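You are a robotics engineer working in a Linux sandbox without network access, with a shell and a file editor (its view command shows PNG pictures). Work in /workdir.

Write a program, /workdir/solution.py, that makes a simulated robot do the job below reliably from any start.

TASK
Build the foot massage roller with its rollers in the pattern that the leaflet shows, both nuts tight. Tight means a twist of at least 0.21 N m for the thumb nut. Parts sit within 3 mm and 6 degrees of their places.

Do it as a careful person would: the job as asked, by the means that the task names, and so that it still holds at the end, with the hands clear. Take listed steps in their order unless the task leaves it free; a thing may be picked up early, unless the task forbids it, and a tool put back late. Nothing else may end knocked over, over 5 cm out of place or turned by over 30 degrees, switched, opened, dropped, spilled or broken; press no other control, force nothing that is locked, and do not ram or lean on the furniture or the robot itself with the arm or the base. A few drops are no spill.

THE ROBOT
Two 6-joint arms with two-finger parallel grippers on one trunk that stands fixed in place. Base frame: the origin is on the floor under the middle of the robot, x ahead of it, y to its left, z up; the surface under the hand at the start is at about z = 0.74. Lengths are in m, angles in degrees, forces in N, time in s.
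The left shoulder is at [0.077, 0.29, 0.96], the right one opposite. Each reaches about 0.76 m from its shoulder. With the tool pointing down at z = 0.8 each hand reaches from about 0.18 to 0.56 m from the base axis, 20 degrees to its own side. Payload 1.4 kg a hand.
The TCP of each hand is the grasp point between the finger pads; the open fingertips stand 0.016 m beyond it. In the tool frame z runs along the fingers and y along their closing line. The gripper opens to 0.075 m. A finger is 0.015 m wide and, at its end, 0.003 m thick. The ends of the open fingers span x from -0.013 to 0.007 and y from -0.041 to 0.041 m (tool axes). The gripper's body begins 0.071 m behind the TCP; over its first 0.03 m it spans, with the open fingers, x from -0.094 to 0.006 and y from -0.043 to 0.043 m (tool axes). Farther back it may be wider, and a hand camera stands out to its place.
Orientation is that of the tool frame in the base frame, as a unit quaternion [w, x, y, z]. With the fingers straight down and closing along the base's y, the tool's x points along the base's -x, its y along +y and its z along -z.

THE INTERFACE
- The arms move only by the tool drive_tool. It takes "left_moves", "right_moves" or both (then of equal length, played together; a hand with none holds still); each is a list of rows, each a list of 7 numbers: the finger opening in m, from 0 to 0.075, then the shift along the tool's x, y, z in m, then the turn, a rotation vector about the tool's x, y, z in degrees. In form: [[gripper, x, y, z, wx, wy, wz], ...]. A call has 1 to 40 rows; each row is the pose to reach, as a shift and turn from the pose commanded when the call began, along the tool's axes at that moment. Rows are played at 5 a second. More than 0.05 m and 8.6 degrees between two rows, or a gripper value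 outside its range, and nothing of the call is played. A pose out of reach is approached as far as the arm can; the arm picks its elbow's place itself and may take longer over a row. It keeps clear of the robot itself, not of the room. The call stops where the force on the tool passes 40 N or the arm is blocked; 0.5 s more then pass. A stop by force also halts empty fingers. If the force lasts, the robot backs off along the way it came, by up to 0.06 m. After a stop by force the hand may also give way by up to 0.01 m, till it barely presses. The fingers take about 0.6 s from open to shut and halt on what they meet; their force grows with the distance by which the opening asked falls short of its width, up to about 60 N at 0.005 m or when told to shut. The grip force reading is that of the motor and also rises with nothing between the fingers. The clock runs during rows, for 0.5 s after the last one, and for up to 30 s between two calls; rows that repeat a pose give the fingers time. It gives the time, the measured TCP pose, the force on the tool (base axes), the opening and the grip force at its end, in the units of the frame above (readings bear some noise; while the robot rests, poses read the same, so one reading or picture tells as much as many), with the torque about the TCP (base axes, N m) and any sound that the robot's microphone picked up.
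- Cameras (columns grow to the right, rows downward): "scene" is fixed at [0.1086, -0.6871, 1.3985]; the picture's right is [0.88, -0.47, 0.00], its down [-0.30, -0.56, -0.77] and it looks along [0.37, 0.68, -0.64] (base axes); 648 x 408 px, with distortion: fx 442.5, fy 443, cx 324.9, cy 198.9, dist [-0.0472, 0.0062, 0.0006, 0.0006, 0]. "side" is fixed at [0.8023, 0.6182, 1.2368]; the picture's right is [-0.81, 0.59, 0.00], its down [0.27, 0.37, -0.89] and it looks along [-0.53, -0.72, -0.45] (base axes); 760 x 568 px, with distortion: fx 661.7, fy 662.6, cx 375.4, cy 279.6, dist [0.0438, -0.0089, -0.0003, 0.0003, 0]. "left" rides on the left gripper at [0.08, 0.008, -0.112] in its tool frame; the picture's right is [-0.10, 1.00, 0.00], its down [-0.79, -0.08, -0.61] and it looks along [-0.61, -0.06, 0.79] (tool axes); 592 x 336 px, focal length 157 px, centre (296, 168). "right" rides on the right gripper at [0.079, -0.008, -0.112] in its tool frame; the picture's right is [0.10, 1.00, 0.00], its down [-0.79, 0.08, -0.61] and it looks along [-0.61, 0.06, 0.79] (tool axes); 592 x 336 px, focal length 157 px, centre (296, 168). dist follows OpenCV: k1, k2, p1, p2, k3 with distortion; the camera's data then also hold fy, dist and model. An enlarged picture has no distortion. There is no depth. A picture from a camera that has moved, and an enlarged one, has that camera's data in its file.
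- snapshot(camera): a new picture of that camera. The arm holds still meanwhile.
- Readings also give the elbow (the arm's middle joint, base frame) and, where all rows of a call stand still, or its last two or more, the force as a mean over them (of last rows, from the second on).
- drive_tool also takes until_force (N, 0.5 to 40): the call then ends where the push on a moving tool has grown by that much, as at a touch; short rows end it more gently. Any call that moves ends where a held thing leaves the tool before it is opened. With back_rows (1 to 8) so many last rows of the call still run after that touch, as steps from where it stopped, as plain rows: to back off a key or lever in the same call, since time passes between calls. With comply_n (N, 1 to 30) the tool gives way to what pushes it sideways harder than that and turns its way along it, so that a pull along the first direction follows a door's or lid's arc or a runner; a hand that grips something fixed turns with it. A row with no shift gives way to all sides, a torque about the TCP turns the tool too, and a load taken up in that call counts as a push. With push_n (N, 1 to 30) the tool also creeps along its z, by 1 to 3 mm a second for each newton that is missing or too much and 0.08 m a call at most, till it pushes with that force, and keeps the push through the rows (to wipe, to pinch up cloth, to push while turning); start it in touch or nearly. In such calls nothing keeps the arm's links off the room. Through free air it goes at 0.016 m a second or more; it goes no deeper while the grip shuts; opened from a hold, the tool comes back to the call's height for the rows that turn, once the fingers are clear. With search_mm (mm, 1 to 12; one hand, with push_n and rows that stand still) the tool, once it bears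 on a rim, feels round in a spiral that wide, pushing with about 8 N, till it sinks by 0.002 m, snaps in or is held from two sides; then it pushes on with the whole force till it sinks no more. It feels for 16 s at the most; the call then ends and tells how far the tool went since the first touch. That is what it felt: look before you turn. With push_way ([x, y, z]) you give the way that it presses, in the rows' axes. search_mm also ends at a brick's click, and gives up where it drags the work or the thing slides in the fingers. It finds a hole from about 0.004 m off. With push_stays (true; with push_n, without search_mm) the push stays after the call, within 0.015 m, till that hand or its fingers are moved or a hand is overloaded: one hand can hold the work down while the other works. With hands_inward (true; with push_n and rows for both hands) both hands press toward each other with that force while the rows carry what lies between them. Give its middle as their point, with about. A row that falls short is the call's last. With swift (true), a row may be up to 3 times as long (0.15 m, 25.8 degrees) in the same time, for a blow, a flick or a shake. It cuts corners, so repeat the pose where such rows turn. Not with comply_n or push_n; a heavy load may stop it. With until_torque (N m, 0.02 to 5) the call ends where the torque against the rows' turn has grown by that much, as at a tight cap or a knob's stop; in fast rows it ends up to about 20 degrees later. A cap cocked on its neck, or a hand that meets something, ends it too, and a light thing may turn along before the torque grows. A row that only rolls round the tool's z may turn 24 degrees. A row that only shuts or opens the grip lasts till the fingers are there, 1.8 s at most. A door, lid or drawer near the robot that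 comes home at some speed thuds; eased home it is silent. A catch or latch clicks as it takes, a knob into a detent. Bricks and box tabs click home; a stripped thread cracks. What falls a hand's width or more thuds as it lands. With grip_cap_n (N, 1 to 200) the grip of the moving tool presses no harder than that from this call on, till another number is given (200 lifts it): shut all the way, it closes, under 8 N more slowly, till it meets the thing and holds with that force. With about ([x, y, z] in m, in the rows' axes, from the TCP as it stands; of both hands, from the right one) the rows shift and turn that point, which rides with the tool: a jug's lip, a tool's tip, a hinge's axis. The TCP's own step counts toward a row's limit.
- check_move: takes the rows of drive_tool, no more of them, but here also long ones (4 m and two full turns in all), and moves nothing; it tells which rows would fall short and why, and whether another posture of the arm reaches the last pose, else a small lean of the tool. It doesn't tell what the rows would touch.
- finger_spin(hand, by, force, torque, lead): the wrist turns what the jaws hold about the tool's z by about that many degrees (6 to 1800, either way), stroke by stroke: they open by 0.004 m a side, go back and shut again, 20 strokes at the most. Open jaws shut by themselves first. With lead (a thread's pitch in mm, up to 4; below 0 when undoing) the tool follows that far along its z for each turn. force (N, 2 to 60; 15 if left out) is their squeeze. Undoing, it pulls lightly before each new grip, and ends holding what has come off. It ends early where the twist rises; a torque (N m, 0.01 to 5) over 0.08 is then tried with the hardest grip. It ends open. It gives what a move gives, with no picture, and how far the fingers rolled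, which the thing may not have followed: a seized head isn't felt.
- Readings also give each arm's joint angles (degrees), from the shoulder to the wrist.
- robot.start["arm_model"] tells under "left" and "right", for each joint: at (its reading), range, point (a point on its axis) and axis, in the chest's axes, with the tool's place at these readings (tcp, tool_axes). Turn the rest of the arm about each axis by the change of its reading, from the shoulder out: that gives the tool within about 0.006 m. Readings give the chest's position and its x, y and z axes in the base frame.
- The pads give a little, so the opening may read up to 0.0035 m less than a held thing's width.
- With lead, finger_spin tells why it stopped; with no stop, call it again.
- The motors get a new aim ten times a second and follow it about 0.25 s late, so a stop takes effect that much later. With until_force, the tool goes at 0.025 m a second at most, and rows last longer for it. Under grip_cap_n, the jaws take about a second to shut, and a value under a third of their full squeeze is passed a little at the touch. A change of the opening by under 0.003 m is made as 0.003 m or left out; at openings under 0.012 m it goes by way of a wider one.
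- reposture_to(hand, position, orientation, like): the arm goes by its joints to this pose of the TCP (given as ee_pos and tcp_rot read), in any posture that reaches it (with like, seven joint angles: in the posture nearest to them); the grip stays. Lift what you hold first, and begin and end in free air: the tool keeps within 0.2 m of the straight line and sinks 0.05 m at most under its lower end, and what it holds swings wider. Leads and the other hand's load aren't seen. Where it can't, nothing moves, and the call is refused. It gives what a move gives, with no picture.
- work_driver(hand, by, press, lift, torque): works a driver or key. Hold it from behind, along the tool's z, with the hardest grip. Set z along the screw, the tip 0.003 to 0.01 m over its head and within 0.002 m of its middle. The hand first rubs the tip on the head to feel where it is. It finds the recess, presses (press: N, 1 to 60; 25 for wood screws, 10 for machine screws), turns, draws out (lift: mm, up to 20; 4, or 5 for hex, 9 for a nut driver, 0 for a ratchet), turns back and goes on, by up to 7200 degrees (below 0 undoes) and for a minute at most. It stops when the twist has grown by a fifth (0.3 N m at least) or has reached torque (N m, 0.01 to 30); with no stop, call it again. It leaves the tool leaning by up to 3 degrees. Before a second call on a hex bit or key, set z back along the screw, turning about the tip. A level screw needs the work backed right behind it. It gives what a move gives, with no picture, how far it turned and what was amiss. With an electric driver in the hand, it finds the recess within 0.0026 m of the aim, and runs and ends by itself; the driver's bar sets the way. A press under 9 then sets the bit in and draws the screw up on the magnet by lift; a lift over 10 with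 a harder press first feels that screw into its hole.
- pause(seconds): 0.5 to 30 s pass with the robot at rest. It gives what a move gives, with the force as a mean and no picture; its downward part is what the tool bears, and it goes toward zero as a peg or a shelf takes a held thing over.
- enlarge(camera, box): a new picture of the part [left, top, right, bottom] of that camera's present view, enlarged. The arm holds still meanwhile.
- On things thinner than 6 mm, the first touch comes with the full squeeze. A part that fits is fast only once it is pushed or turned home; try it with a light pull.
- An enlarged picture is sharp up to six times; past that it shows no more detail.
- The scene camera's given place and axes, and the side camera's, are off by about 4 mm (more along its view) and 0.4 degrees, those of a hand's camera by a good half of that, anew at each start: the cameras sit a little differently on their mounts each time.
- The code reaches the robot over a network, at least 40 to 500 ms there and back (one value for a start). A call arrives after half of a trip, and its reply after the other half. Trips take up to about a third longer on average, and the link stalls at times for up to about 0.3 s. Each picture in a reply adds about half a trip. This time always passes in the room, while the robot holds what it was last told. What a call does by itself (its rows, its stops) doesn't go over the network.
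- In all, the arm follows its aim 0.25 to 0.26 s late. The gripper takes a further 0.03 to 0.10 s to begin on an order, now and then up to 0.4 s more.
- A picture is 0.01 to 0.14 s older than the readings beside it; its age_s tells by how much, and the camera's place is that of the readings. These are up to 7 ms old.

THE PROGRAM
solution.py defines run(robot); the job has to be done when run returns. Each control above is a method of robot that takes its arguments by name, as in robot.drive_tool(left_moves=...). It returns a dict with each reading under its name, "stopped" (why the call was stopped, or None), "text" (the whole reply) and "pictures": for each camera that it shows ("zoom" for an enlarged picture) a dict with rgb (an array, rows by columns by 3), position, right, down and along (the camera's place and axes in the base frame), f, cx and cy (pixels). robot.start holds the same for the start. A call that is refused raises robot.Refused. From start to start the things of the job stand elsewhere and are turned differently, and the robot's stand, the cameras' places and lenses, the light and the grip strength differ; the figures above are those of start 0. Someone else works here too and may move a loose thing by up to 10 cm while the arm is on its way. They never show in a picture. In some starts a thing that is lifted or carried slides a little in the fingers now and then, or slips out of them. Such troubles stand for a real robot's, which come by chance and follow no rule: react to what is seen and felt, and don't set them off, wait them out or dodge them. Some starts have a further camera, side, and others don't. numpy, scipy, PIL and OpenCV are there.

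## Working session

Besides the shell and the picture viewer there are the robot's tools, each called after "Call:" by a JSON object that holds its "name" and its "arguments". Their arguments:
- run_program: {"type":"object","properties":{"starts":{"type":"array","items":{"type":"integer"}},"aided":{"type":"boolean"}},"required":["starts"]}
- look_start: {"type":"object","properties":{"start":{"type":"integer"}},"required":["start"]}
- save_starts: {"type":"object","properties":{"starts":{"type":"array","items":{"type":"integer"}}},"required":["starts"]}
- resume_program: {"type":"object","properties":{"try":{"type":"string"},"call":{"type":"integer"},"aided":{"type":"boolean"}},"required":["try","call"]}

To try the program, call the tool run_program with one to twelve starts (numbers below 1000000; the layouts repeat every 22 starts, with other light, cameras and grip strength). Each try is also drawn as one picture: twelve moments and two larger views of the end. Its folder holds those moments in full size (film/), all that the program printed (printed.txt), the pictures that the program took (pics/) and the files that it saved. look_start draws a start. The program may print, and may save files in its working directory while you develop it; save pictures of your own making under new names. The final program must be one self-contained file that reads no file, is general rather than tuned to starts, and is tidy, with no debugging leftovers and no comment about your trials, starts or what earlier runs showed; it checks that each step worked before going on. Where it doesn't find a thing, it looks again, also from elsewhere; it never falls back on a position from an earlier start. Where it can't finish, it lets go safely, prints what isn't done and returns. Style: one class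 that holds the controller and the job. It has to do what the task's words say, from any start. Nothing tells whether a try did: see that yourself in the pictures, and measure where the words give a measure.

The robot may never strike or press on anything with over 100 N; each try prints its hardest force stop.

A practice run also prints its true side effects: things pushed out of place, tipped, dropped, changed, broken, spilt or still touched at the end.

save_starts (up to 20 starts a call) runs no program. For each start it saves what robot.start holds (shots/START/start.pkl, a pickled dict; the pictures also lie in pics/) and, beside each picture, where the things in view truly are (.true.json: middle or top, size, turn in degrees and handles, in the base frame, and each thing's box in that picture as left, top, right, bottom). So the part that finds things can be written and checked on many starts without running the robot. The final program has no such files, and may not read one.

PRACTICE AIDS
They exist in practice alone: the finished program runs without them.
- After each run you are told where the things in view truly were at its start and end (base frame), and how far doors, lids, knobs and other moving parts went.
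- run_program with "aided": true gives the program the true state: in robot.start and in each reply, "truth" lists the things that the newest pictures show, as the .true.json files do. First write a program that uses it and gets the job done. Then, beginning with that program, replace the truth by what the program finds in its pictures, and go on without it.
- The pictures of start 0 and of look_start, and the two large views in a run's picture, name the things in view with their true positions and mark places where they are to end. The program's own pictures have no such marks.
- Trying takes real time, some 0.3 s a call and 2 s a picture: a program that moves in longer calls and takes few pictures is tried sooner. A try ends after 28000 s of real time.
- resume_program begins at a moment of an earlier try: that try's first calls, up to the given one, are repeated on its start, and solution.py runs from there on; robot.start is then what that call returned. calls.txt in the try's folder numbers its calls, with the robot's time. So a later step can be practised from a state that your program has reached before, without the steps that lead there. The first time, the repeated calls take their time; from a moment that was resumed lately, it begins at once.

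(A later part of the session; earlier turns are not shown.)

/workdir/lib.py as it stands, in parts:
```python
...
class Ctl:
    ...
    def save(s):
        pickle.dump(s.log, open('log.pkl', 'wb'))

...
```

Call:
{"name": "run_program", "arguments": {"starts": [261301,306516,315559,198000,216086,234172,252258,279387,342688,360774,378860,387903]}}

```text
start 261301: the program ran to its end; ended at 1272 s after 1021 calls; force stops 0; side effects: none; picture: runs/044_start261301/film.png
truly, at the start (base frame, m): roller axle middle [0.48, -0.27, 0.814], turned -90.0 degrees; roller axle middle [0.48, -0.318, 0.814], turned -90.0 degrees; roller axle middle [0.48, -0.366, 0.814], turned -90.0 degrees; roller axle middle [0.48, -0.414, 0.814], turned -90.0 degrees; ribbed roller middle [0.21, 0.118, 0.754], turned -87.0 degrees; fluted roller middle [0.385, 0.145, 0.768], turned -132.0 degrees; fluted roller middle [0.252, -0.288, 0.768], turned -147.0 degrees; ribbed roller middle [0.484, 0.031, 0.768], turned -163.0 degrees; knobbly roller middle [0.26, 0.063, 0.768], turned 118.0 degrees; knobbly roller middle [0.31, 0.047, 0.768], turned -96.0 degrees; knobbly roller middle [0.42, -0.299, 0.768], turned -86.0 degrees; knobbly roller middle [0.418, 0.237, 0.754], turned 0.0 degrees; ribbed roller middle [0.336, 0.204, 0.768], turned 130.0 degrees; fluted roller middle [0.499, -0.049, 0.768], turned -78.0 degrees; fluted roller middle [0.353, -0.383, 0.768], turned 71.0 degrees; ribbed roller middle [0.496, 0.191, 0.768], turned 42.0 degrees
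truly, at the end (base frame, m): roller axle middle [0.4, -0.104, 0.817], turned -74.0 degrees; roller axle middle [0.4, -0.07, 0.817], turned -58.0 degrees; roller axle middle [0.4, -0.137, 0.817], turned -59.0 degrees; roller axle middle [0.4, -0.172, 0.817], turned -78.0 degrees; ribbed roller middle [0.4, -0.172, 0.85], turned -136.0 degrees; fluted roller middle [0.4, -0.137, 0.786], turned 150.0 degrees; fluted roller middle [0.399, -0.137, 0.85], turned -97.0 degrees; ribbed roller middle [0.401, -0.07, 0.786], turned 147.0 degrees; knobbly roller middle [0.399, -0.137, 0.818], turned 137.0 degrees; knobbly roller middle [0.4, -0.104, 0.818], turned -126.0 degrees; knobbly roller middle [0.401, -0.07, 0.818], turned 3.0 degrees; knobbly roller middle [0.4, -0.172, 0.818], turned 95.0 degrees; ribbed roller middle [0.401, -0.07, 0.85], turned 76.0 degrees; fluted roller middle [0.4, -0.104, 0.85], turned -137.0 degrees; fluted roller middle [0.4, -0.104, 0.786], turned 177.0 degrees; ribbed roller middle [0.4, -0.172, 0.786], turned 5.0 degrees
The massage roller is built and both nuts are tight.

start 306516: the program ran to its end; ended at 1306 s after 1015 calls; force stops 0; side effects: none; picture: runs/044_start306516/film.png
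truly, at the start (base frame, m): roller axle middle [0.58, -0.27, 0.814], turned -90.0 degrees; roller axle middle [0.58, -0.318, 0.814], turned -90.0 degrees; roller axle middle [0.58, -0.366, 0.814], turned -90.0 degrees; roller axle middle [0.58, -0.414, 0.814], turned -90.0 degrees; ribbed roller middle [0.349, 0.003, 0.768], turned 25.0 degrees; fluted roller middle [0.438, 0.155, 0.768], turned 89.0 degrees; fluted roller middle [0.453, -0.368, 0.768], turned 53.0 degrees; ribbed roller middle [0.655, 0.19, 0.754], turned -95.0 degrees; knobbly roller middle [0.509, 0.253, 0.754], turned 172.0 degrees; knobbly roller middle [0.413, 0.078, 0.768], turned 95.0 degrees; knobbly roller middle [0.53, -0.373, 0.768], turned 89.0 degrees; knobbly roller middle [0.383, 0.183, 0.768], turned 71.0 degrees; ribbed roller middle [0.479, 0.091, 0.768], turned -71.0 degrees; fluted roller middle [0.551, 0.019, 0.768], turned 135.0 degrees; fluted roller middle [0.544, -0.423, 0.768], turned 95.0 degrees; ribbed roller middle [0.31, -0.152, 0.754], turned -88.0 degrees
truly, at the end (base frame, m): roller axle middle [0.5, -0.07, 0.817], turned -66.0 degrees; roller axle middle [0.5, -0.104, 0.817], turned -70.0 degrees; roller axle middle [0.5, -0.138, 0.817], turned -76.0 degrees; roller axle middle [0.5, -0.172, 0.817], turned -70.0 degrees; ribbed roller middle [0.5, -0.07, 0.786], turned 57.0 degrees; fluted roller middle [0.5, -0.104, 0.85], turned 120.0 degrees; fluted roller middle [0.5, -0.104, 0.786], turned 152.0 degrees; ribbed roller middle [0.5, -0.172, 0.85], turned -129.0 degrees; knobbly roller middle [0.5, -0.171, 0.818], turned -60.0 degrees; knobbly roller middle [0.5, -0.103, 0.818], turned 136.0 degrees; knobbly roller middle [0.501, -0.07, 0.818],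 turned 178.0 degrees; knobbly roller middle [0.5, -0.137, 0.818], turned 91.0 degrees; ribbed roller middle [0.5, -0.171, 0.786], turned -30.0 degrees; fluted roller middle [0.5, -0.137, 0.85], turned 109.0 degrees; fluted roller middle [0.5, -0.137, 0.786], turned 164.0 degrees; ribbed roller middle [0.501, -0.07, 0.85], turned -125.0 degrees
The massage roller is built and both nuts are tight.

start 315559: the program ran to its end; ended at 1358 s after 1104 calls; force stops 0; side effects: none; picture: runs/044_start315559/film.png
truly, at the start (base frame, m): roller axle middle [0.53, -0.17, 0.814], turned -90.0 degrees; roller axle middle [0.53, -0.218, 0.814], turned -90.0 degrees; roller axle middle [0.53, -0.266, 0.814], turned -90.0 degrees; roller axle middle [0.53, -0.314, 0.814], turned -90.0 degrees; ribbed roller middle [0.369, 0.112, 0.768], turned 151.0 degrees; fluted roller middle [0.405, 0.304, 0.768], turned -133.0 degrees; fluted roller middle [0.493, -0.265, 0.768], turned 69.0 degrees; ribbed roller middle [0.538, 0.207, 0.768], turned -41.0 degrees; knobbly roller middle [0.259, 0.206, 0.754], turned -93.0 degrees; knobbly roller middle [0.546, 0.104, 0.768], turned -61.0 degrees; knobbly roller middle [0.403, -0.279, 0.768], turned 151.0 degrees; knobbly roller middle [0.494, 0.266, 0.768], turned 109.0 degrees; ribbed roller middle [0.394, 0.236, 0.768], turned 111.0 degrees; fluted roller middle [0.305, 0.117, 0.768], turned -104.0 degrees; fluted roller middle [0.383, -0.329, 0.768], turned 162.0 degrees; ribbed roller middle [0.455, 0.193, 0.768], turned 20.0 degrees
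truly, at the end (base frame, m): roller axle middle [0.45, -0.072, 0.817], turned -102.0 degrees; roller axle middle [0.45, -0.038, 0.817], turned -79.0 degrees; roller axle middle [0.45, -0.004, 0.817], turned -40.0 degrees; roller axle middle [0.451, 0.03, 0.817], turned -32.0 degrees; ribbed roller middle [0.45, -0.072, 0.786], turned 123.0 degrees; fluted roller middle [0.45, -0.004, 0.786], turned 147.0 degrees; fluted roller middle [0.45, -0.004, 0.85], turned 148.0 degrees; ribbed roller middle [0.45, -0.072, 0.85], turned -107.0 degrees; knobbly roller middle [0.45, -0.037, 0.818], turned -45.0 degrees; knobbly roller middle [0.45, -0.072, 0.818], turned -24.0 degrees; knobbly roller middle [0.45, -0.004, 0.818], turned -139.0 degrees; knobbly roller middle [0.451, 0.03, 0.818], turned 34.0 degrees; ribbed roller middle [0.451, 0.03, 0.786], turned 55.0 degrees; fluted roller middle [0.45, -0.038, 0.85], turned -85.0 degrees; fluted roller middle [0.45, -0.038, 0.786], turned -119.0 degrees; ribbed roller middle [0.451, 0.03, 0.85], turned -40.0 degrees
Setback: the knobbly is no longer where it was.
The massage roller is built and both nuts are tight.

start 198000: the program ran to its end; ended at 1341 s after 991 calls; force stops 0; side effects: none; picture: runs/044_start198000/film.png
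truly, at the start (base frame, m): roller axle middle [0.53, -0.22, 0.814], turned -90.0 degrees; roller axle middle [0.53, -0.268, 0.814], turned -90.0 degrees; roller axle middle [0.53, -0.316, 0.814], turned -90.0 degrees; roller axle middle [0.53, -0.364, 0.814], turned -90.0 degrees; ribbed roller middle [0.478, 0.2, 0.768], turned 120.0 degrees; fluted roller middle [0.299, 0.296, 0.754], turned -176.0 degrees; fluted roller middle [0.333, -0.257, 0.768], turned 62.0 degrees; ribbed roller middle [0.522, 0.054, 0.768], turned -93.0 degrees; knobbly roller middle [0.344, 0.223, 0.768], turned -3.0 degrees; knobbly roller middle [0.392, 0.073, 0.768], turned 34.0 degrees; knobbly roller middle [0.386, -0.361, 0.768], turned 177.0 degrees; knobbly roller middle [0.591, 0.201, 0.754], turned -93.0 degrees; ribbed roller middle [0.34, 0.158, 0.768], turned -90.0 degrees; fluted roller middle [0.503, 0.247, 0.768], turned -5.0 degrees; fluted roller middle [0.45, -0.236, 0.768], turned -90.0 degrees; ribbed roller middle [0.522, 0.102, 0.768], turned -12.0 degrees
truly, at the end (base frame, m): roller axle middle [0.45, -0.122, 0.817], turned -100.0 degrees; roller axle middle [0.45, -0.088, 0.817], turned -75.0 degrees; roller axle middle [0.45, -0.02, 0.817], turned -77.0 degrees; roller axle middle [0.45, -0.054, 0.817], turned -55.0 degrees; ribbed roller middle [0.45, -0.02, 0.786], turned 52.0 degrees; fluted roller middle [0.45, -0.088, 0.85], turned 17.0 degrees; fluted roller middle [0.45, -0.088, 0.786], turned 129.0 degrees; ribbed roller middle [0.45, -0.02, 0.85], turned -142.0 degrees; knobbly roller middle [0.45, -0.088, 0.818], turned -71.0 degrees; knobbly roller middle [0.45, -0.054, 0.818], turned -13.0 degrees; knobbly roller middle [0.45, -0.02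, 0.818], turned -93.0 degrees; knobbly roller middle [0.45, -0.122, 0.818], turned 73.0 degrees; ribbed roller middle [0.45, -0.122, 0.85], turned -70.0 degrees; fluted roller middle [0.45, -0.054, 0.85], turned -91.0 degrees; fluted roller middle [0.45, -0.054, 0.786], turned -20.0 degrees; ribbed roller middle [0.45, -0.122, 0.786], turned -52.0 degrees
The massage roller is built and both nuts are tight.

start 216086: the program ran to its end; ended at 1455 s after 1079 calls; force stops 0; side effects: none; picture: runs/044_start216086/film.png
truly, at the start (base frame, m): roller axle middle [0.53, -0.07, 0.814], turned -90.0 degrees; roller axle middle [0.53, -0.118, 0.814], turned -90.0 degrees; roller axle middle [0.53, -0.166, 0.814], turned -90.0 degrees; roller axle middle [0.53, -0.214, 0.814], turned -90.0 degrees; ribbed roller middle [0.259, 0.233, 0.754], turned 98.0 degrees; fluted roller middle [0.48, 0.44, 0.754], turned 171.0 degrees; fluted roller middle [0.442, -0.119, 0.768], turned -109.0 degrees; ribbed roller middle [0.552, 0.341, 0.768], turned 144.0 degrees; knobbly roller middle [0.476, -0.057, 0.768], turned 125.0 degrees; knobbly roller middle [0.453, 0.367, 0.768], turned 94.0 degrees; knobbly roller middle [0.3, -0.216, 0.768], turned -166.0 degrees; knobbly roller middle [0.559, 0.444, 0.754], turned -175.0 degrees; ribbed roller middle [0.316, 0.436, 0.754], turned 7.0 degrees; fluted roller middle [0.26, 0.026, 0.754], turned 94.0 degrees; fluted roller middle [0.495, -0.228, 0.768], turned -110.0 degrees; ribbed roller middle [0.503, 0.241, 0.768], turned 76.0 degrees
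truly, at the end (base frame, m): roller axle middle [0.45, 0.028, 0.817], turned -109.0 degrees; roller axle middle [0.45, 0.062, 0.817], turned -34.0 degrees; roller axle middle [0.45, 0.096, 0.817], turned -34.0 degrees; roller axle middle [0.45, 0.13, 0.817], turned -33.0 degrees; ribbed roller middle [0.45, 0.028, 0.85], turned 116.0 degrees; fluted roller middle [0.45, 0.061, 0.85], turned 77.0 degrees; fluted roller middle [0.45, 0.061, 0.786], turned -61.0 degrees; ribbed roller middle [0.45, 0.13, 0.786], turned 54.0 degrees; knobbly roller middle [0.45, 0.095, 0.818], turned 127.0 degrees; knobbly roller middle [0.45, 0.13, 0.818], turned 3.0 degrees; knobbly roller middle [0.45, 0.061, 0.818], turned -138.0 degrees; knobbly roller middle [0.45, 0.028, 0.818], turned -57.0 degrees; ribbed roller middle [0.45, 0.13, 0.85], turned -104.0 degrees; fluted roller middle [0.45, 0.096, 0.85], turned -176.0 degrees; fluted roller middle [0.45, 0.095, 0.786], turned -42.0 degrees; ribbed roller middle [0.45, 0.028, 0.786], turned -14.0 degrees
The massage roller is built and both nuts are tight.

start 234172: the program ran to its end; ended at 1335 s after 1039 calls; force stops 0; side effects: none; picture: runs/044_start234172/film.png
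truly, at the start (base frame, m): roller axle middle [0.48, -0.12, 0.814], turned -90.0 degrees; roller axle middle [0.48, -0.168, 0.814], turned -90.0 degrees; roller axle middle [0.48, -0.216, 0.814], turned -90.0 degrees; roller axle middle [0.48, -0.264, 0.814], turned -90.0 degrees; ribbed roller middle [0.502, 0.243, 0.768], turned 11.0 degrees; fluted roller middle [0.423, 0.234, 0.768], turned -13.0 degrees; fluted roller middle [0.258, -0.209, 0.768], turned -163.0 degrees; ribbed roller middle [0.211, 0.349, 0.754], turned 93.0 degrees; knobbly roller middle [0.436, 0.323, 0.768], turned -78.0 degrees; knobbly roller middle [0.388, 0.321, 0.768], turned -112.0 degrees; knobbly roller middle [0.368, -0.24, 0.768], turned 8.0 degrees; knobbly roller middle [0.21, 0.223, 0.754], turned 93.0 degrees; ribbed roller middle [0.301, 0.342, 0.768], turned -112.0 degrees; fluted roller middle [0.435, 0.175, 0.768], turned 5.0 degrees; fluted roller middle [0.432, -0.166, 0.768], turned -46.0 degrees; ribbed roller middle [0.51, 0.308, 0.768], turned 132.0 degrees
truly, at the end (base frame, m): roller axle middle [0.4, -0.022, 0.817], turned -99.0 degrees; roller axle middle [0.4, 0.012, 0.817], turned -42.0 degrees; roller axle middle [0.4, 0.046, 0.817], turned -78.0 degrees; roller axle middle [0.401, 0.08, 0.817], turned -33.0 degrees; ribbed roller middle [0.401, 0.08, 0.786], turned -71.0 degrees; fluted roller middle [0.401, 0.046, 0.85], turned -90.0 degrees; fluted roller middle [0.4, 0.012, 0.85], turned -143.0 degrees; ribbed roller middle [0.4, -0.022, 0.85], turned 36.0 degrees; knobbly roller middle [0.401, 0.046, 0.818], turned -156.0 degrees; knobbly roller middle [0.401, 0.08, 0.818], turned 160.0 degrees; knobbly roller middle [0.4, 0.012, 0.818],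 turned 82.0 degrees; knobbly roller middle [0.4, -0.022, 0.818], turned -57.0 degrees; ribbed roller middle [0.401, 0.08, 0.85], turned 159.0 degrees; fluted roller middle [0.401, 0.046, 0.786], turned -72.0 degrees; fluted roller middle [0.4, 0.012, 0.786], turned 8.0 degrees; ribbed roller middle [0.4, -0.022, 0.786], turned 42.0 degrees
Setback: the nut is no longer where it was.
The massage roller is built and both nuts are tight.

start 252258: the program ran to its end; ended at 1885 s after 1240 calls; force stops 0; side effects: none; picture: runs/044_start252258/film.png
truly, at the start (base frame, m): roller axle middle [0.58, -0.07, 0.814], turned -90.0 degrees; roller axle middle [0.58, -0.118, 0.814], turned -90.0 degrees; roller axle middle [0.58, -0.166, 0.814], turned -90.0 degrees; roller axle middle [0.58, -0.214, 0.814], turned -90.0 degrees; ribbed roller middle [0.501, 0.332, 0.768], turned -106.0 degrees; fluted roller middle [0.559, 0.341, 0.768], turned 157.0 degrees; fluted roller middle [0.515, -0.103, 0.768], turned -87.0 degrees; ribbed roller middle [0.598, 0.25, 0.768], turned 35.0 degrees; knobbly roller middle [0.391, 0.451, 0.754], turned 175.0 degrees; knobbly roller middle [0.487, 0.217, 0.768], turned -177.0 degrees; knobbly roller middle [0.527, -0.222, 0.768], turned 35.0 degrees; knobbly roller middle [0.313, 0.237, 0.754], turned -104.0 degrees; ribbed roller middle [0.566, 0.438, 0.754], turned 152.0 degrees; fluted roller middle [0.637, 0.399, 0.754], turned -86.0 degrees; fluted roller middle [0.432, -0.215, 0.768], turned 28.0 degrees; ribbed roller middle [0.46, 0.262, 0.768], turned 171.0 degrees
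truly, at the end (base frame, m): roller axle middle [0.5, 0.028, 0.817], turned -102.0 degrees; roller axle middle [0.5, 0.062, 0.817], turned -77.0 degrees; roller axle middle [0.5, 0.096, 0.817], turned -37.0 degrees; roller axle middle [0.501, 0.13, 0.817], turned -57.0 degrees; ribbed roller middle [0.501, 0.13, 0.786], turned 174.0 degrees; fluted roller middle [0.5, 0.097, 0.786], turned 78.0 degrees; fluted roller middle [0.5, 0.062, 0.786], turned -29.0 degrees; ribbed roller middle [0.501, 0.13, 0.85], turned -56.0 degrees; knobbly roller middle [0.5, 0.028, 0.818], turned 165.0 degrees; knobbly roller middle [0.501, 0.13, 0.818], turned 28.0 degrees; knobbly roller middle [0.5, 0.097, 0.818], turned 89.0 degrees; knobbly roller middle [0.5, 0.063, 0.818], turned -16.0 degrees; ribbed roller middle [0.5, 0.028, 0.85], turned -111.0 degrees; fluted roller middle [0.5, 0.063, 0.85], turned -67.0 degrees; fluted roller middle [0.501, 0.097, 0.85], turned 94.0 degrees; ribbed roller middle [0.5, 0.028, 0.786], turned 113.0 degrees
Setback: the ribbed is no longer where it was.
The massage roller is built and both nuts are tight.

start 279387: the program ran to its end; ended at 1943 s after 1109 calls; force stops 0; side effects: none; picture: runs/044_start279387/film.png
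truly, at the start (base frame, m): roller axle middle [0.58, -0.22, 0.814], turned -90.0 degrees; roller axle middle [0.58, -0.268, 0.814], turned -90.0 degrees; roller axle middle [0.58, -0.316, 0.814], turned -90.0 degrees; roller axle middle [0.58, -0.364, 0.814], turned -90.0 degrees; ribbed roller middle [0.601, 0.158, 0.768], turned -165.0 degrees; fluted roller middle [0.529, 0.133, 0.768], turned -46.0 degrees; fluted roller middle [0.528, -0.31, 0.768], turned 66.0 degrees; ribbed roller middle [0.314, 0.221, 0.754], turned -80.0 degrees; knobbly roller middle [0.315, 0.163, 0.754], turned -92.0 degrees; knobbly roller middle [0.462, 0.096, 0.768], turned 99.0 degrees; knobbly roller middle [0.466, -0.371, 0.768], turned 52.0 degrees; knobbly roller middle [0.606, 0.101, 0.768], turned -89.0 degrees; ribbed roller middle [0.509, 0.284, 0.754], turned 168.0 degrees; fluted roller middle [0.508, 0.205, 0.768], turned -9.0 degrees; fluted roller middle [0.5, -0.236, 0.768], turned -90.0 degrees; ribbed roller middle [0.571, 0.3, 0.754], turned 176.0 degrees
truly, at the end (base frame, m): roller axle middle [0.5, -0.054, 0.817], turned -78.0 degrees; roller axle middle [0.5, -0.02, 0.817], turned -67.0 degrees; roller axle middle [0.5, -0.088, 0.817], turned -67.0 degrees; roller axle middle [0.5, -0.122, 0.817], turned -79.0 degrees; ribbed roller middle [0.5, -0.02, 0.786], turned 126.0 degrees; fluted roller middle [0.501, -0.054, 0.85], turned -109.0 degrees; fluted roller middle [0.5, -0.054, 0.786], turned 142.0 degrees; ribbed roller middle [0.5, -0.122, 0.786], turned -96.0 degrees; knobbly roller middle [0.5, -0.122, 0.818], turned -85.0 degrees; knobbly roller middle [0.5, -0.054, 0.818], turned 138.0 degrees; knobbly roller middle [0.5, -0.02, 0.818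], turned 129.0 degrees; knobbly roller middle [0.5, -0.088, 0.818], turned -125.0 degrees; ribbed roller middle [0.5, -0.02, 0.85], turned 130.0 degrees; fluted roller middle [0.5, -0.088, 0.85], turned -45.0 degrees; fluted roller middle [0.5, -0.088, 0.786], turned -8.0 degrees; ribbed roller middle [0.5, -0.122, 0.85], turned 176.0 degrees
The massage roller is built and both nuts are tight.

start 342688: the program ran to its end; ended at 2037 s after 1446 calls; force stops 0; side effects: none; picture: runs/044_start342688/film.png
truly, at the start (base frame, m): roller axle middle [0.58, -0.12, 0.814], turned -90.0 degrees; roller axle middle [0.58, -0.168, 0.814], turned -90.0 degrees; roller axle middle [0.58, -0.216, 0.814], turned -90.0 degrees; roller axle middle [0.58, -0.264, 0.814], turned -90.0 degrees; ribbed roller middle [0.558, 0.339, 0.768], turned -5.0 degrees; fluted roller middle [0.464, 0.196, 0.768], turned 13.0 degrees; fluted roller middle [0.393, -0.272, 0.768], turned 34.0 degrees; ribbed roller middle [0.526, 0.276, 0.768], turned 7.0 degrees; knobbly roller middle [0.307, 0.118, 0.754], turned 96.0 degrees; knobbly roller middle [0.452, 0.354, 0.768], turned -32.0 degrees; knobbly roller middle [0.45, -0.135, 0.768], turned 167.0 degrees; knobbly roller middle [0.606, 0.152, 0.768], turned -173.0 degrees; ribbed roller middle [0.381, 0.337, 0.768], turned -35.0 degrees; fluted roller middle [0.445, -0.085, 0.768], turned -84.0 degrees; fluted roller middle [0.518, -0.152, 0.768], turned 104.0 degrees; ribbed roller middle [0.452, 0.268, 0.768], turned 138.0 degrees
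truly, at the end (base frame, m): roller axle middle [0.5, -0.022, 0.817], turned -101.0 degrees; roller axle middle [0.5, 0.012, 0.817], turned -81.0 degrees; roller axle middle [0.501, 0.046, 0.817], turned -57.0 degrees; roller axle middle [0.501, 0.08, 0.817], turned -37.0 degrees; ribbed roller middle [0.5, -0.022, 0.85], turned -85.0 degrees; fluted roller middle [0.501, 0.046, 0.786], turned -57.0 degrees; fluted roller middle [0.5, 0.012, 0.85], turned 88.0 degrees; ribbed roller middle [0.501, 0.08, 0.786], turned -73.0 degrees; knobbly roller middle [0.5, 0.012, 0.818], turned 27.0 degrees; knobbly roller middle [0.501, 0.08, 0.818], turned -123.0 degrees; knobbly roller middle [0.5, -0.022, 0.818], turned -152.0 degrees; knobbly roller middle [0.501, 0.046, 0.818], turned 116.0 degrees; ribbed roller middle [0.501, 0.08, 0.85], turned -126.0 degrees; fluted roller middle [0.5, 0.012, 0.786], turned -102.0 degrees; fluted roller middle [0.501, 0.045, 0.85], turned 165.0 degrees; ribbed roller middle [0.5, -0.022, 0.786], turned 69.0 degrees
Setback: the knobbly does not go into its place.
The massage roller is built and both nuts are tight.

start 360774: the program ran to its end; ended at 1838 s after 1288 calls; force stops 0; side effects: none; picture: runs/044_start360774/film.png
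truly, at the start (base frame, m): roller axle middle [0.63, -0.12, 0.814], turned -90.0 degrees; roller axle middle [0.63, -0.168, 0.814], turned -90.0 degrees; roller axle middle [0.63, -0.216, 0.814], turned -90.0 degrees; roller axle middle [0.63, -0.264, 0.814], turned -90.0 degrees; ribbed roller middle [0.367, 0.3, 0.754], turned 90.0 degrees; fluted roller middle [0.572, 0.303, 0.768], turned -75.0 degrees; fluted roller middle [0.555, -0.139, 0.768], turned -17.0 degrees; ribbed roller middle [0.354, 0.179, 0.754], turned -89.0 degrees; knobbly roller middle [0.393, 0.392, 0.754], turned -176.0 degrees; knobbly roller middle [0.471, 0.185, 0.768], turned -9.0 degrees; knobbly roller middle [0.521, -0.247, 0.768], turned 121.0 degrees; knobbly roller middle [0.468, 0.338, 0.768], turned 61.0 degrees; ribbed roller middle [0.454, 0.274, 0.768], turned -33.0 degrees; fluted roller middle [0.608, -0.083, 0.768], turned -149.0 degrees; fluted roller middle [0.408, -0.151, 0.768], turned 84.0 degrees; ribbed roller middle [0.622, 0.345, 0.768], turned -5.0 degrees
truly, at the end (base frame, m): roller axle middle [0.55, -0.022, 0.817], turned -100.0 degrees; roller axle middle [0.55, 0.012, 0.817], turned -76.0 degrees; roller axle middle [0.55, 0.046, 0.817], turned -51.0 degrees; roller axle middle [0.55, 0.08, 0.817], turned -49.0 degrees; ribbed roller middle [0.55, 0.08, 0.85], turned 51.0 degrees; fluted roller middle [0.55, 0.046, 0.786], turned -85.0 degrees; fluted roller middle [0.55, 0.046, 0.85], turned 63.0 degrees; ribbed roller middle [0.55, -0.021, 0.85], turned -34.0 degrees; knobbly roller middle [0.55, -0.021, 0.818], turned 33.0 degrees; knobbly roller middle [0.55, 0.08, 0.818], turned 10.0 degrees; knobbly roller middle [0.55, 0.012, 0.818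], turned -180.0 degrees; knobbly roller middle [0.55, 0.046, 0.818], turned 23.0 degrees; ribbed roller middle [0.55, -0.021, 0.786], turned -57.0 degrees; fluted roller middle [0.55, 0.013, 0.85], turned -119.0 degrees; fluted roller middle [0.55, 0.012, 0.786], turned 66.0 degrees; ribbed roller middle [0.55, 0.08, 0.786], turned 5.0 degrees
The massage roller is built and both nuts are tight.

start 378860: the program ran to its end; ended at 1301 s after 1037 calls; force stops 0; side effects: none; picture: runs/044_start378860/film.png
truly, at the start (base frame, m): roller axle middle [0.53, -0.27, 0.814], turned -90.0 degrees; roller axle middle [0.53, -0.318, 0.814], turned -90.0 degrees; roller axle middle [0.53, -0.366, 0.814], turned -90.0 degrees; roller axle middle [0.53, -0.414, 0.814], turned -90.0 degrees; ribbed roller middle [0.544, 0.204, 0.768], turned 161.0 degrees; fluted roller middle [0.486, 0.116, 0.768], turned 11.0 degrees; fluted roller middle [0.313, -0.289, 0.768], turned -94.0 degrees; ribbed roller middle [0.304, 0.112, 0.768], turned -111.0 degrees; knobbly roller middle [0.547, -0.053, 0.768], turned -116.0 degrees; knobbly roller middle [0.464, 0.243, 0.754], turned 2.0 degrees; knobbly roller middle [0.481, -0.342, 0.768], turned -119.0 degrees; knobbly roller middle [0.374, 0.095, 0.768], turned -102.0 degrees; ribbed roller middle [0.264, 0.155, 0.754], turned -84.0 degrees; fluted roller middle [0.389, 0.042, 0.768], turned -138.0 degrees; fluted roller middle [0.488, -0.286, 0.768], turned 4.0 degrees; ribbed roller middle [0.385, 0.161, 0.768], turned 159.0 degrees
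truly, at the end (base frame, m): roller axle middle [0.451, -0.07, 0.817], turned -77.0 degrees; roller axle middle [0.45, -0.104, 0.817], turned -77.0 degrees; roller axle middle [0.45, -0.138, 0.817], turned -55.0 degrees; roller axle middle [0.45, -0.172, 0.817], turned -78.0 degrees; ribbed roller middle [0.451, -0.069, 0.786], turned 88.0 degrees; fluted roller middle [0.451, -0.138, 0.85], turned -64.0 degrees; fluted roller middle [0.451, -0.137, 0.786], turned -19.0 degrees; ribbed roller middle [0.45, -0.172, 0.786], turned -91.0 degrees; knobbly roller middle [0.451, -0.103, 0.818], turned -60.0 degrees; knobbly roller middle [0.45, -0.171, 0.818], turned 26.0 degrees; knobbly roller middle [0.451, -0.069, 0.818], turned -33.0 degrees; knobbly roller middle [0.451, -0.138, 0.818], turned -77.0 degrees; ribbed roller middle [0.45, -0.172, 0.85], turned -50.0 degrees; fluted roller middle [0.451, -0.104, 0.85], turned -112.0 degrees; fluted roller middle [0.45, -0.103, 0.786], turned 80.0 degrees; ribbed roller middle [0.451, -0.07, 0.85], turned 71.0 degrees
The massage roller is built and both nuts are tight.

start 387903: the program ran to its end; ended at 1417 s after 1001 calls; force stops 0; side effects: none; picture: runs/044_start387903/film.png
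truly, at the start (base frame, m): roller axle middle [0.48, -0.17, 0.814], turned -90.0 degrees; roller axle middle [0.48, -0.218, 0.814], turned -90.0 degrees; roller axle middle [0.48, -0.266, 0.814], turned -90.0 degrees; roller axle middle [0.48, -0.314, 0.814], turned -90.0 degrees; ribbed roller middle [0.317, 0.157, 0.768], turned 143.0 degrees; fluted roller middle [0.401, 0.176, 0.768], turned 136.0 degrees; fluted roller middle [0.381, -0.319, 0.768], turned -69.0 degrees; ribbed roller middle [0.303, 0.345, 0.754], turned 179.0 degrees; knobbly roller middle [0.394, 0.342, 0.754], turned 176.0 degrees; knobbly roller middle [0.246, 0.187, 0.768], turned 17.0 degrees; knobbly roller middle [0.343, -0.19, 0.768], turned 106.0 degrees; knobbly roller middle [0.25, 0.123, 0.768], turned 157.0 degrees; ribbed roller middle [0.488, 0.289, 0.768], turned -98.0 degrees; fluted roller middle [0.476, 0.186, 0.768], turned 151.0 degrees; fluted roller middle [0.445, -0.279, 0.768], turned -156.0 degrees; ribbed roller middle [0.409, 0.266, 0.768], turned 145.0 degrees
truly, at the end (base frame, m): roller axle middle [0.4, -0.072, 0.817], turned -97.0 degrees; roller axle middle [0.4, -0.038, 0.817], turned -79.0 degrees; roller axle middle [0.4, -0.004, 0.817], turned -35.0 degrees; roller axle middle [0.401, 0.03, 0.817], turned -32.0 degrees; ribbed roller middle [0.401, 0.03, 0.786], turned 79.0 degrees; fluted roller middle [0.401, -0.038, 0.85], turned 69.0 degrees; fluted roller middle [0.401, -0.004, 0.786], turned 10.0 degrees; ribbed roller middle [0.4, -0.072, 0.85], turned -55.0 degrees; knobbly roller middle [0.4, -0.071, 0.818], turned -26.0 degrees; knobbly roller middle [0.401, -0.038, 0.818], turned -6.0 degrees; knobbly roller middle [0.401, 0.03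, 0.818], turned 174.0 degrees; knobbly roller middle [0.401, -0.004, 0.818], turned 136.0 degrees; ribbed roller middle [0.401, 0.03, 0.85], turned -176.0 degrees; fluted roller middle [0.401, -0.038, 0.786], turned 93.0 degrees; fluted roller middle [0.401, -0.004, 0.85], turned -77.0 degrees; ribbed roller middle [0.4, -0.072, 0.786], turned 70.0 degrees
The massage roller is built and both nuts are tight.
```

```bash
cd /workdir && cmp core.py solution.py && echo same && ls -d runs/044_* && ls runs/044_start261301 runs/044_start261301/film && for d in runs/044_*; do echo "== $d"; cat $d/printed.txt | tail -8; done
```

```text
same
runs/044_start198000
runs/044_start216086
runs/044_start234172
runs/044_start252258
runs/044_start261301
runs/044_start279387
runs/044_start306516
runs/044_start315559
runs/044_start342688
runs/044_start360774
runs/044_start378860
runs/044_start387903
runs/044_start261301:
calls.txt
film
film.png
pics
printed.txt
solution.py

runs/044_start261301/film:
00_0s.png
01_37s.png
02_100s.png
03_142s.png
04_205s.png
05_286s.png
06_446s.png
07_617s.png
08_800s.png
09_942s.png
10_1112s.png
11_1272s.png
== runs/044_start198000
The massage roller is built and both nuts are tight.
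== runs/044_start216086
The massage roller is built and both nuts are tight.
== runs/044_start234172
Setback: the nut is no longer where it was.
The massage roller is built and both nuts are tight.
== runs/044_start252258
Setback: the ribbed is no longer where it was.
The massage roller is built and both nuts are tight.
== runs/044_start261301
The massage roller is built and both nuts are tight.
== runs/044_start279387
The massage roller is built and both nuts are tight.
== runs/044_start306516
The massage roller is built and both nuts are tight.
== runs/044_start315559
Setback: the knobbly is no longer where it was.
The massage roller is built and both nuts are tight.
== runs/044_start342688
Setback: the knobbly does not go into its place.
The massage roller is built and both nuts are tight.
== runs/044_start360774
The massage roller is built and both nuts are tight.
== runs/044_start378860
The massage roller is built and both nuts are tight.
== runs/044_start387903
The massage roller is built and both nuts are tight.
```

```bash
cd /workdir && grep -nE "open\(|pickle|imwrite|\.save\(|truth|np\.load|os\.|DEBUG|start [0-9]|trial|run 0" solution.py | head -20; grep -nE "^(class|def|import|from) " solution.py
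```

```text
7:import itertools
8:import math
9:from contextlib import suppress
10:from functools import lru_cache, partial
11:from types import SimpleNamespace as Record
13:import cv2
14:import numpy as np
15:from scipy.spatial import ConvexHull, cKDTree
16:from scipy.spatial.transform import Rotation
43:def piece(half, corner=0.0, at=(0, 0, 0), rings=(), sides=(), rim=None, holes=(), bore=0.0,
58:def turned(radius, half_length, **more):
105:def body(kind, p, R=np.eye(3)):
111:def place(thing, entry, axle=None):
121:def rot_x(a):
126:def rot_y(a):
131:def rot_z(a):
136:def rotation(vector):
140:def rotvec(R):
144:def norm(v):
148:def unit(v):
152:def swing(a, b):
158:def difference(pose, other):
163:def compose(pose, local):
167:def invert(pose):
171:def pose_of(thing):
175:def raised(pose, height):
179:def orbited(pose, centre, degrees):
185:def spread(shift, degrees, axes=np.eye(3), lever=np.zeros(3)):
209:def attitude(yaw, tilt):
214:def heading(direction):
218:def arm_root(hand):
222:def chain(hand, joints):
232:def forward(hand, joints):
237:def inverse(hand, p, R):
255:def joint_room(joints):
260:def within_range(joints):
268:def joint_path(hand, stations, step=0.035, degrees=7):
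278:def jacobian(hand, joints):
283:def gravity_load(hand, joints):
304:def joint_errors(hand, joints, errors):
308:def displacement(errors):
314:def true_pose(hand, joints, errors):
319:def camera_pose(hand, joints, errors, mount):
324:def joints_for(hand, pose, errors):
341:def solids(bodies):
353:def hull_planes(corners):
358:def box_corners(*spans):
362:def around(thing, margin):
368:def skin(corners, step):
377:def surface(kind):
387:def gripper_shape(gap_mm):
404:def moved_planes(planes, pose):
409:def arm_solids(hand, joints, errors):
417:def distances(points, planes):
427:def patches(points):
437:def gripper_patches(gap):
441:def clearance(shape, pose, planes, enough=0.03):
451:def in_sight(eye, points, planes, graze=0.0012):
479:def pinch(kind, spin, tilt, depth=0.008, back=0.0):
489:def grasps(thing):
508:def breadth(thing, pose):
514:def round_outline(part, centres, axis, eye):
531:def flat_outline(part, centre, R, eye):
553:def outline(thing, eye):
575:def picture(data):
586:def stated_pose(data):
591:def project(pic, local):
596:def within(pic, pixels, margin=3):
600:def box_around(lens, view, points):
609:def image_direction(local, direction):
613:def look_up(image, pixels):
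618:def edge_field(pic, blur):
629:def agreement(pic, local, tangent, blur):
640:def blur_for(pic, distance, tolerance):
645:def find_edges(pic, pixels, normals, tone, reach):
669:def edge_residuals(view, pic, samples, reach):
689:def narrowing(reach):
694:def fit(views, things, scenery, reaches):
743:def visible_outline(view, things, scenery):
750:def grid(*spans, step):
755:def seek(views, things, scenery, shifts, turns, tolerance, reluctance=0):
777:def best_view_turn(view, things, pivot, span, step):
800:def floor_at(board, places):
807:def is_upright(thing):
811:def is_apart(thing, others):
815:def stands_in(rack, thing):
819:def resting(board, kind, places, R):
825:def likeness(views, kind, centres, turns, planes, tolerance):
850:def showing(views, point):
858:def shade(view, pic, points, planes):
865:def colour_of(views, thing, board, planes):
877:def nearest_colour(colour, palette):
884:def certainty(views, thing, planes):
889:def pin_down(views, thing, scenery, span, swerve=8):
906:def candidates(views, kind, turns, places, board, scenery, tolerance):
919:def search_ground(kind, board, scenery, step):
928:def find_parts(views, wanted, board, scenery):
961:def find_cloth(views, board):
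974:def find_leaflet(view, board):
987:def drawn_parts(leaflet):
994:def read_pattern(view, leaflet, scenery):
1040:class Setback(Exception):
1044:class RollerBuilder:
1895:def run(robot):
```

```bash
cd /workdir && python3 -c "
import glob
from PIL import Image, ImageDraw
fs=[sorted(glob.glob(d+'/film/11_*'))[0] for d in sorted(glob.glob('runs/044_*'))]
ims=[Image.open(f).convert('RGB') for f in fs]
print([i.size for i in ims])
w,h=ims[0].size
for k in range(2):
    M=Image.new('RGB',(w*2,h*3))
    for j in range(6):
        im=ims[k*6+j].resize((w,h)); ImageDraw.Draw(im).text((5,h-15),fs[k*6+j],fill=(255,0,0))
        M.paste(im,((j%2)*w,(j//2)*h))
    M.save(f'/workdir/end044_{k}.png')
print(Image.open('runs/044_start261301/film.png').size)
"
```

```text
[(640, 400), (640, 400), (640, 400), (640, 400), (640, 400), (640, 400), (640, 400), (640, 400), (640, 400), (640, 400), (640, 400), (640, 400)]
(1280, 1000)
```

View /workdir/end044_0.png

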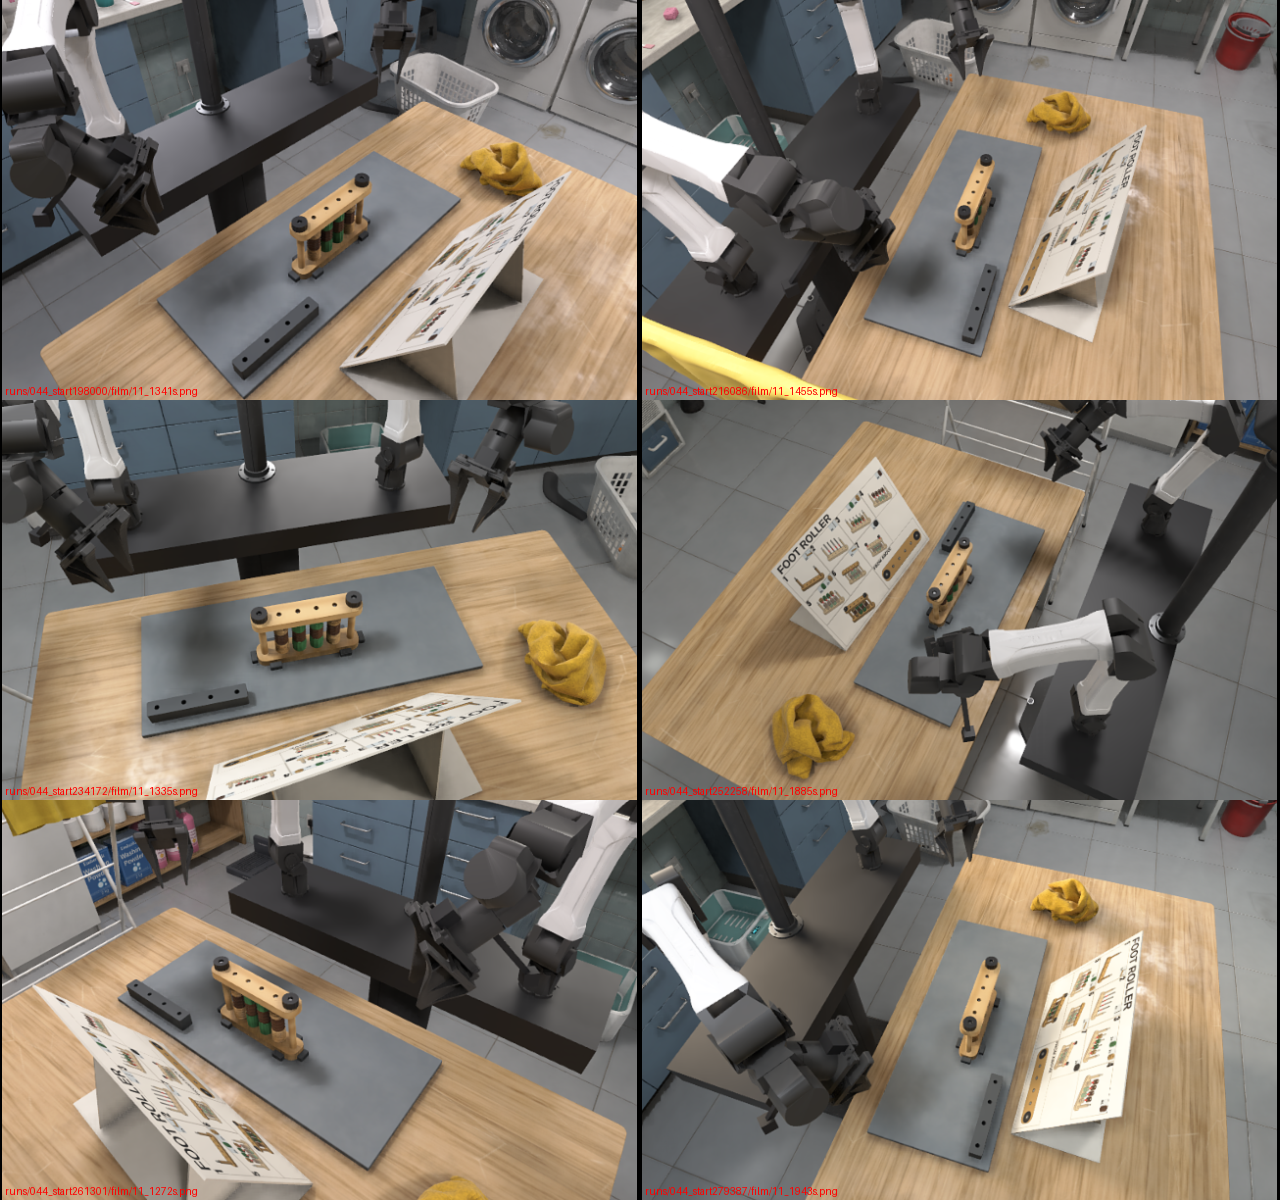

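View /workdir/end044_1.png

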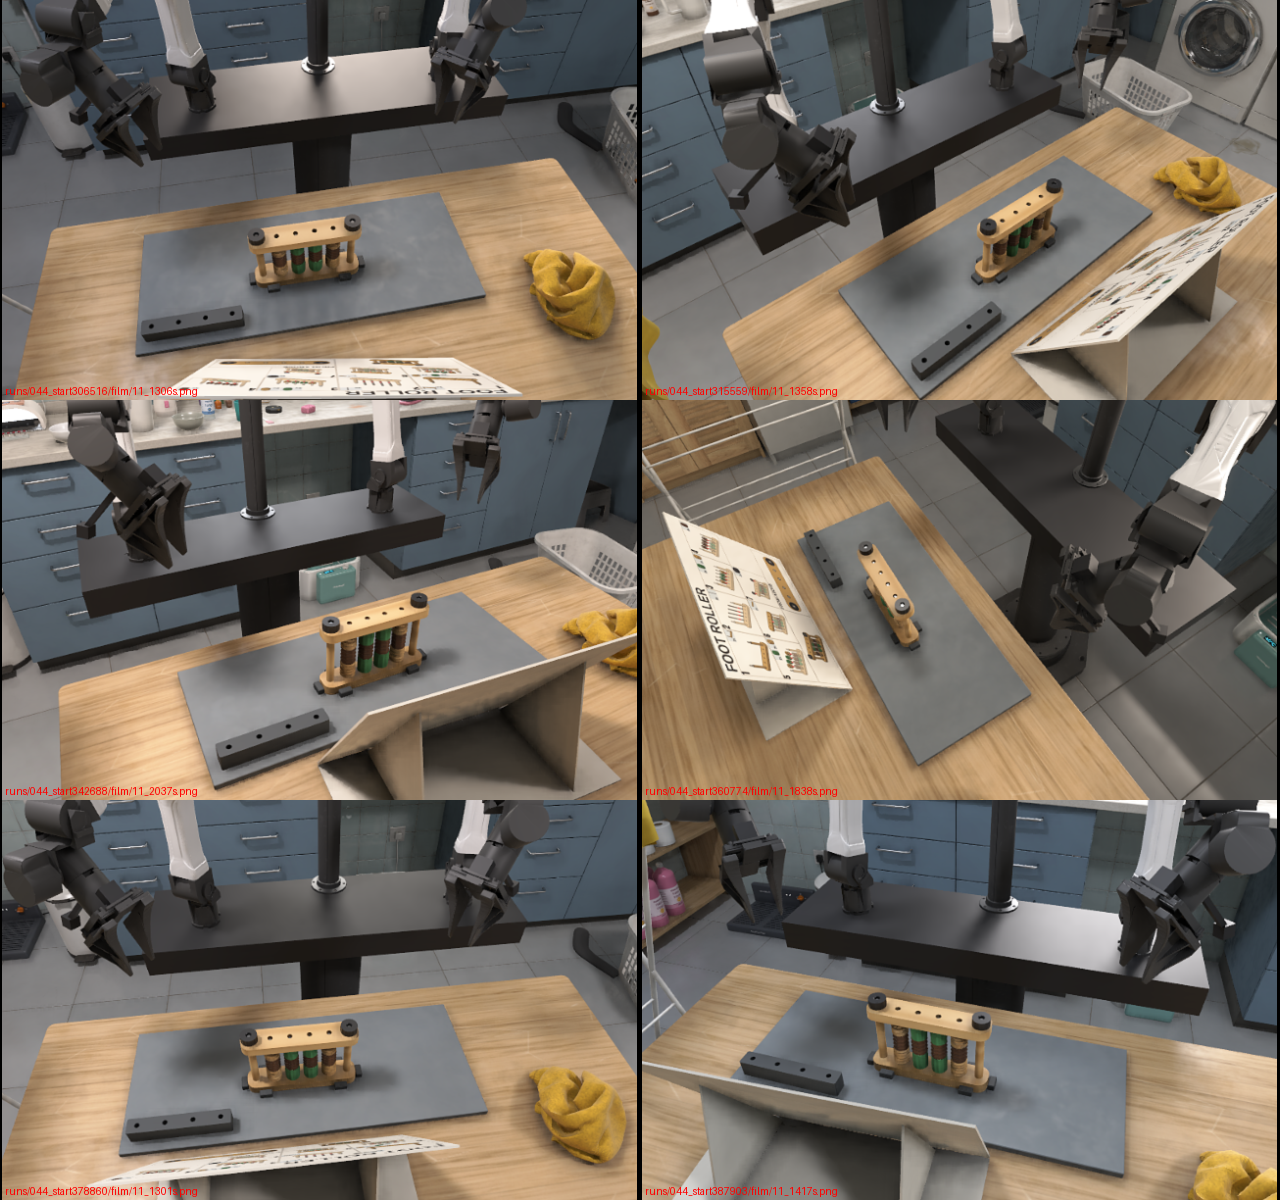

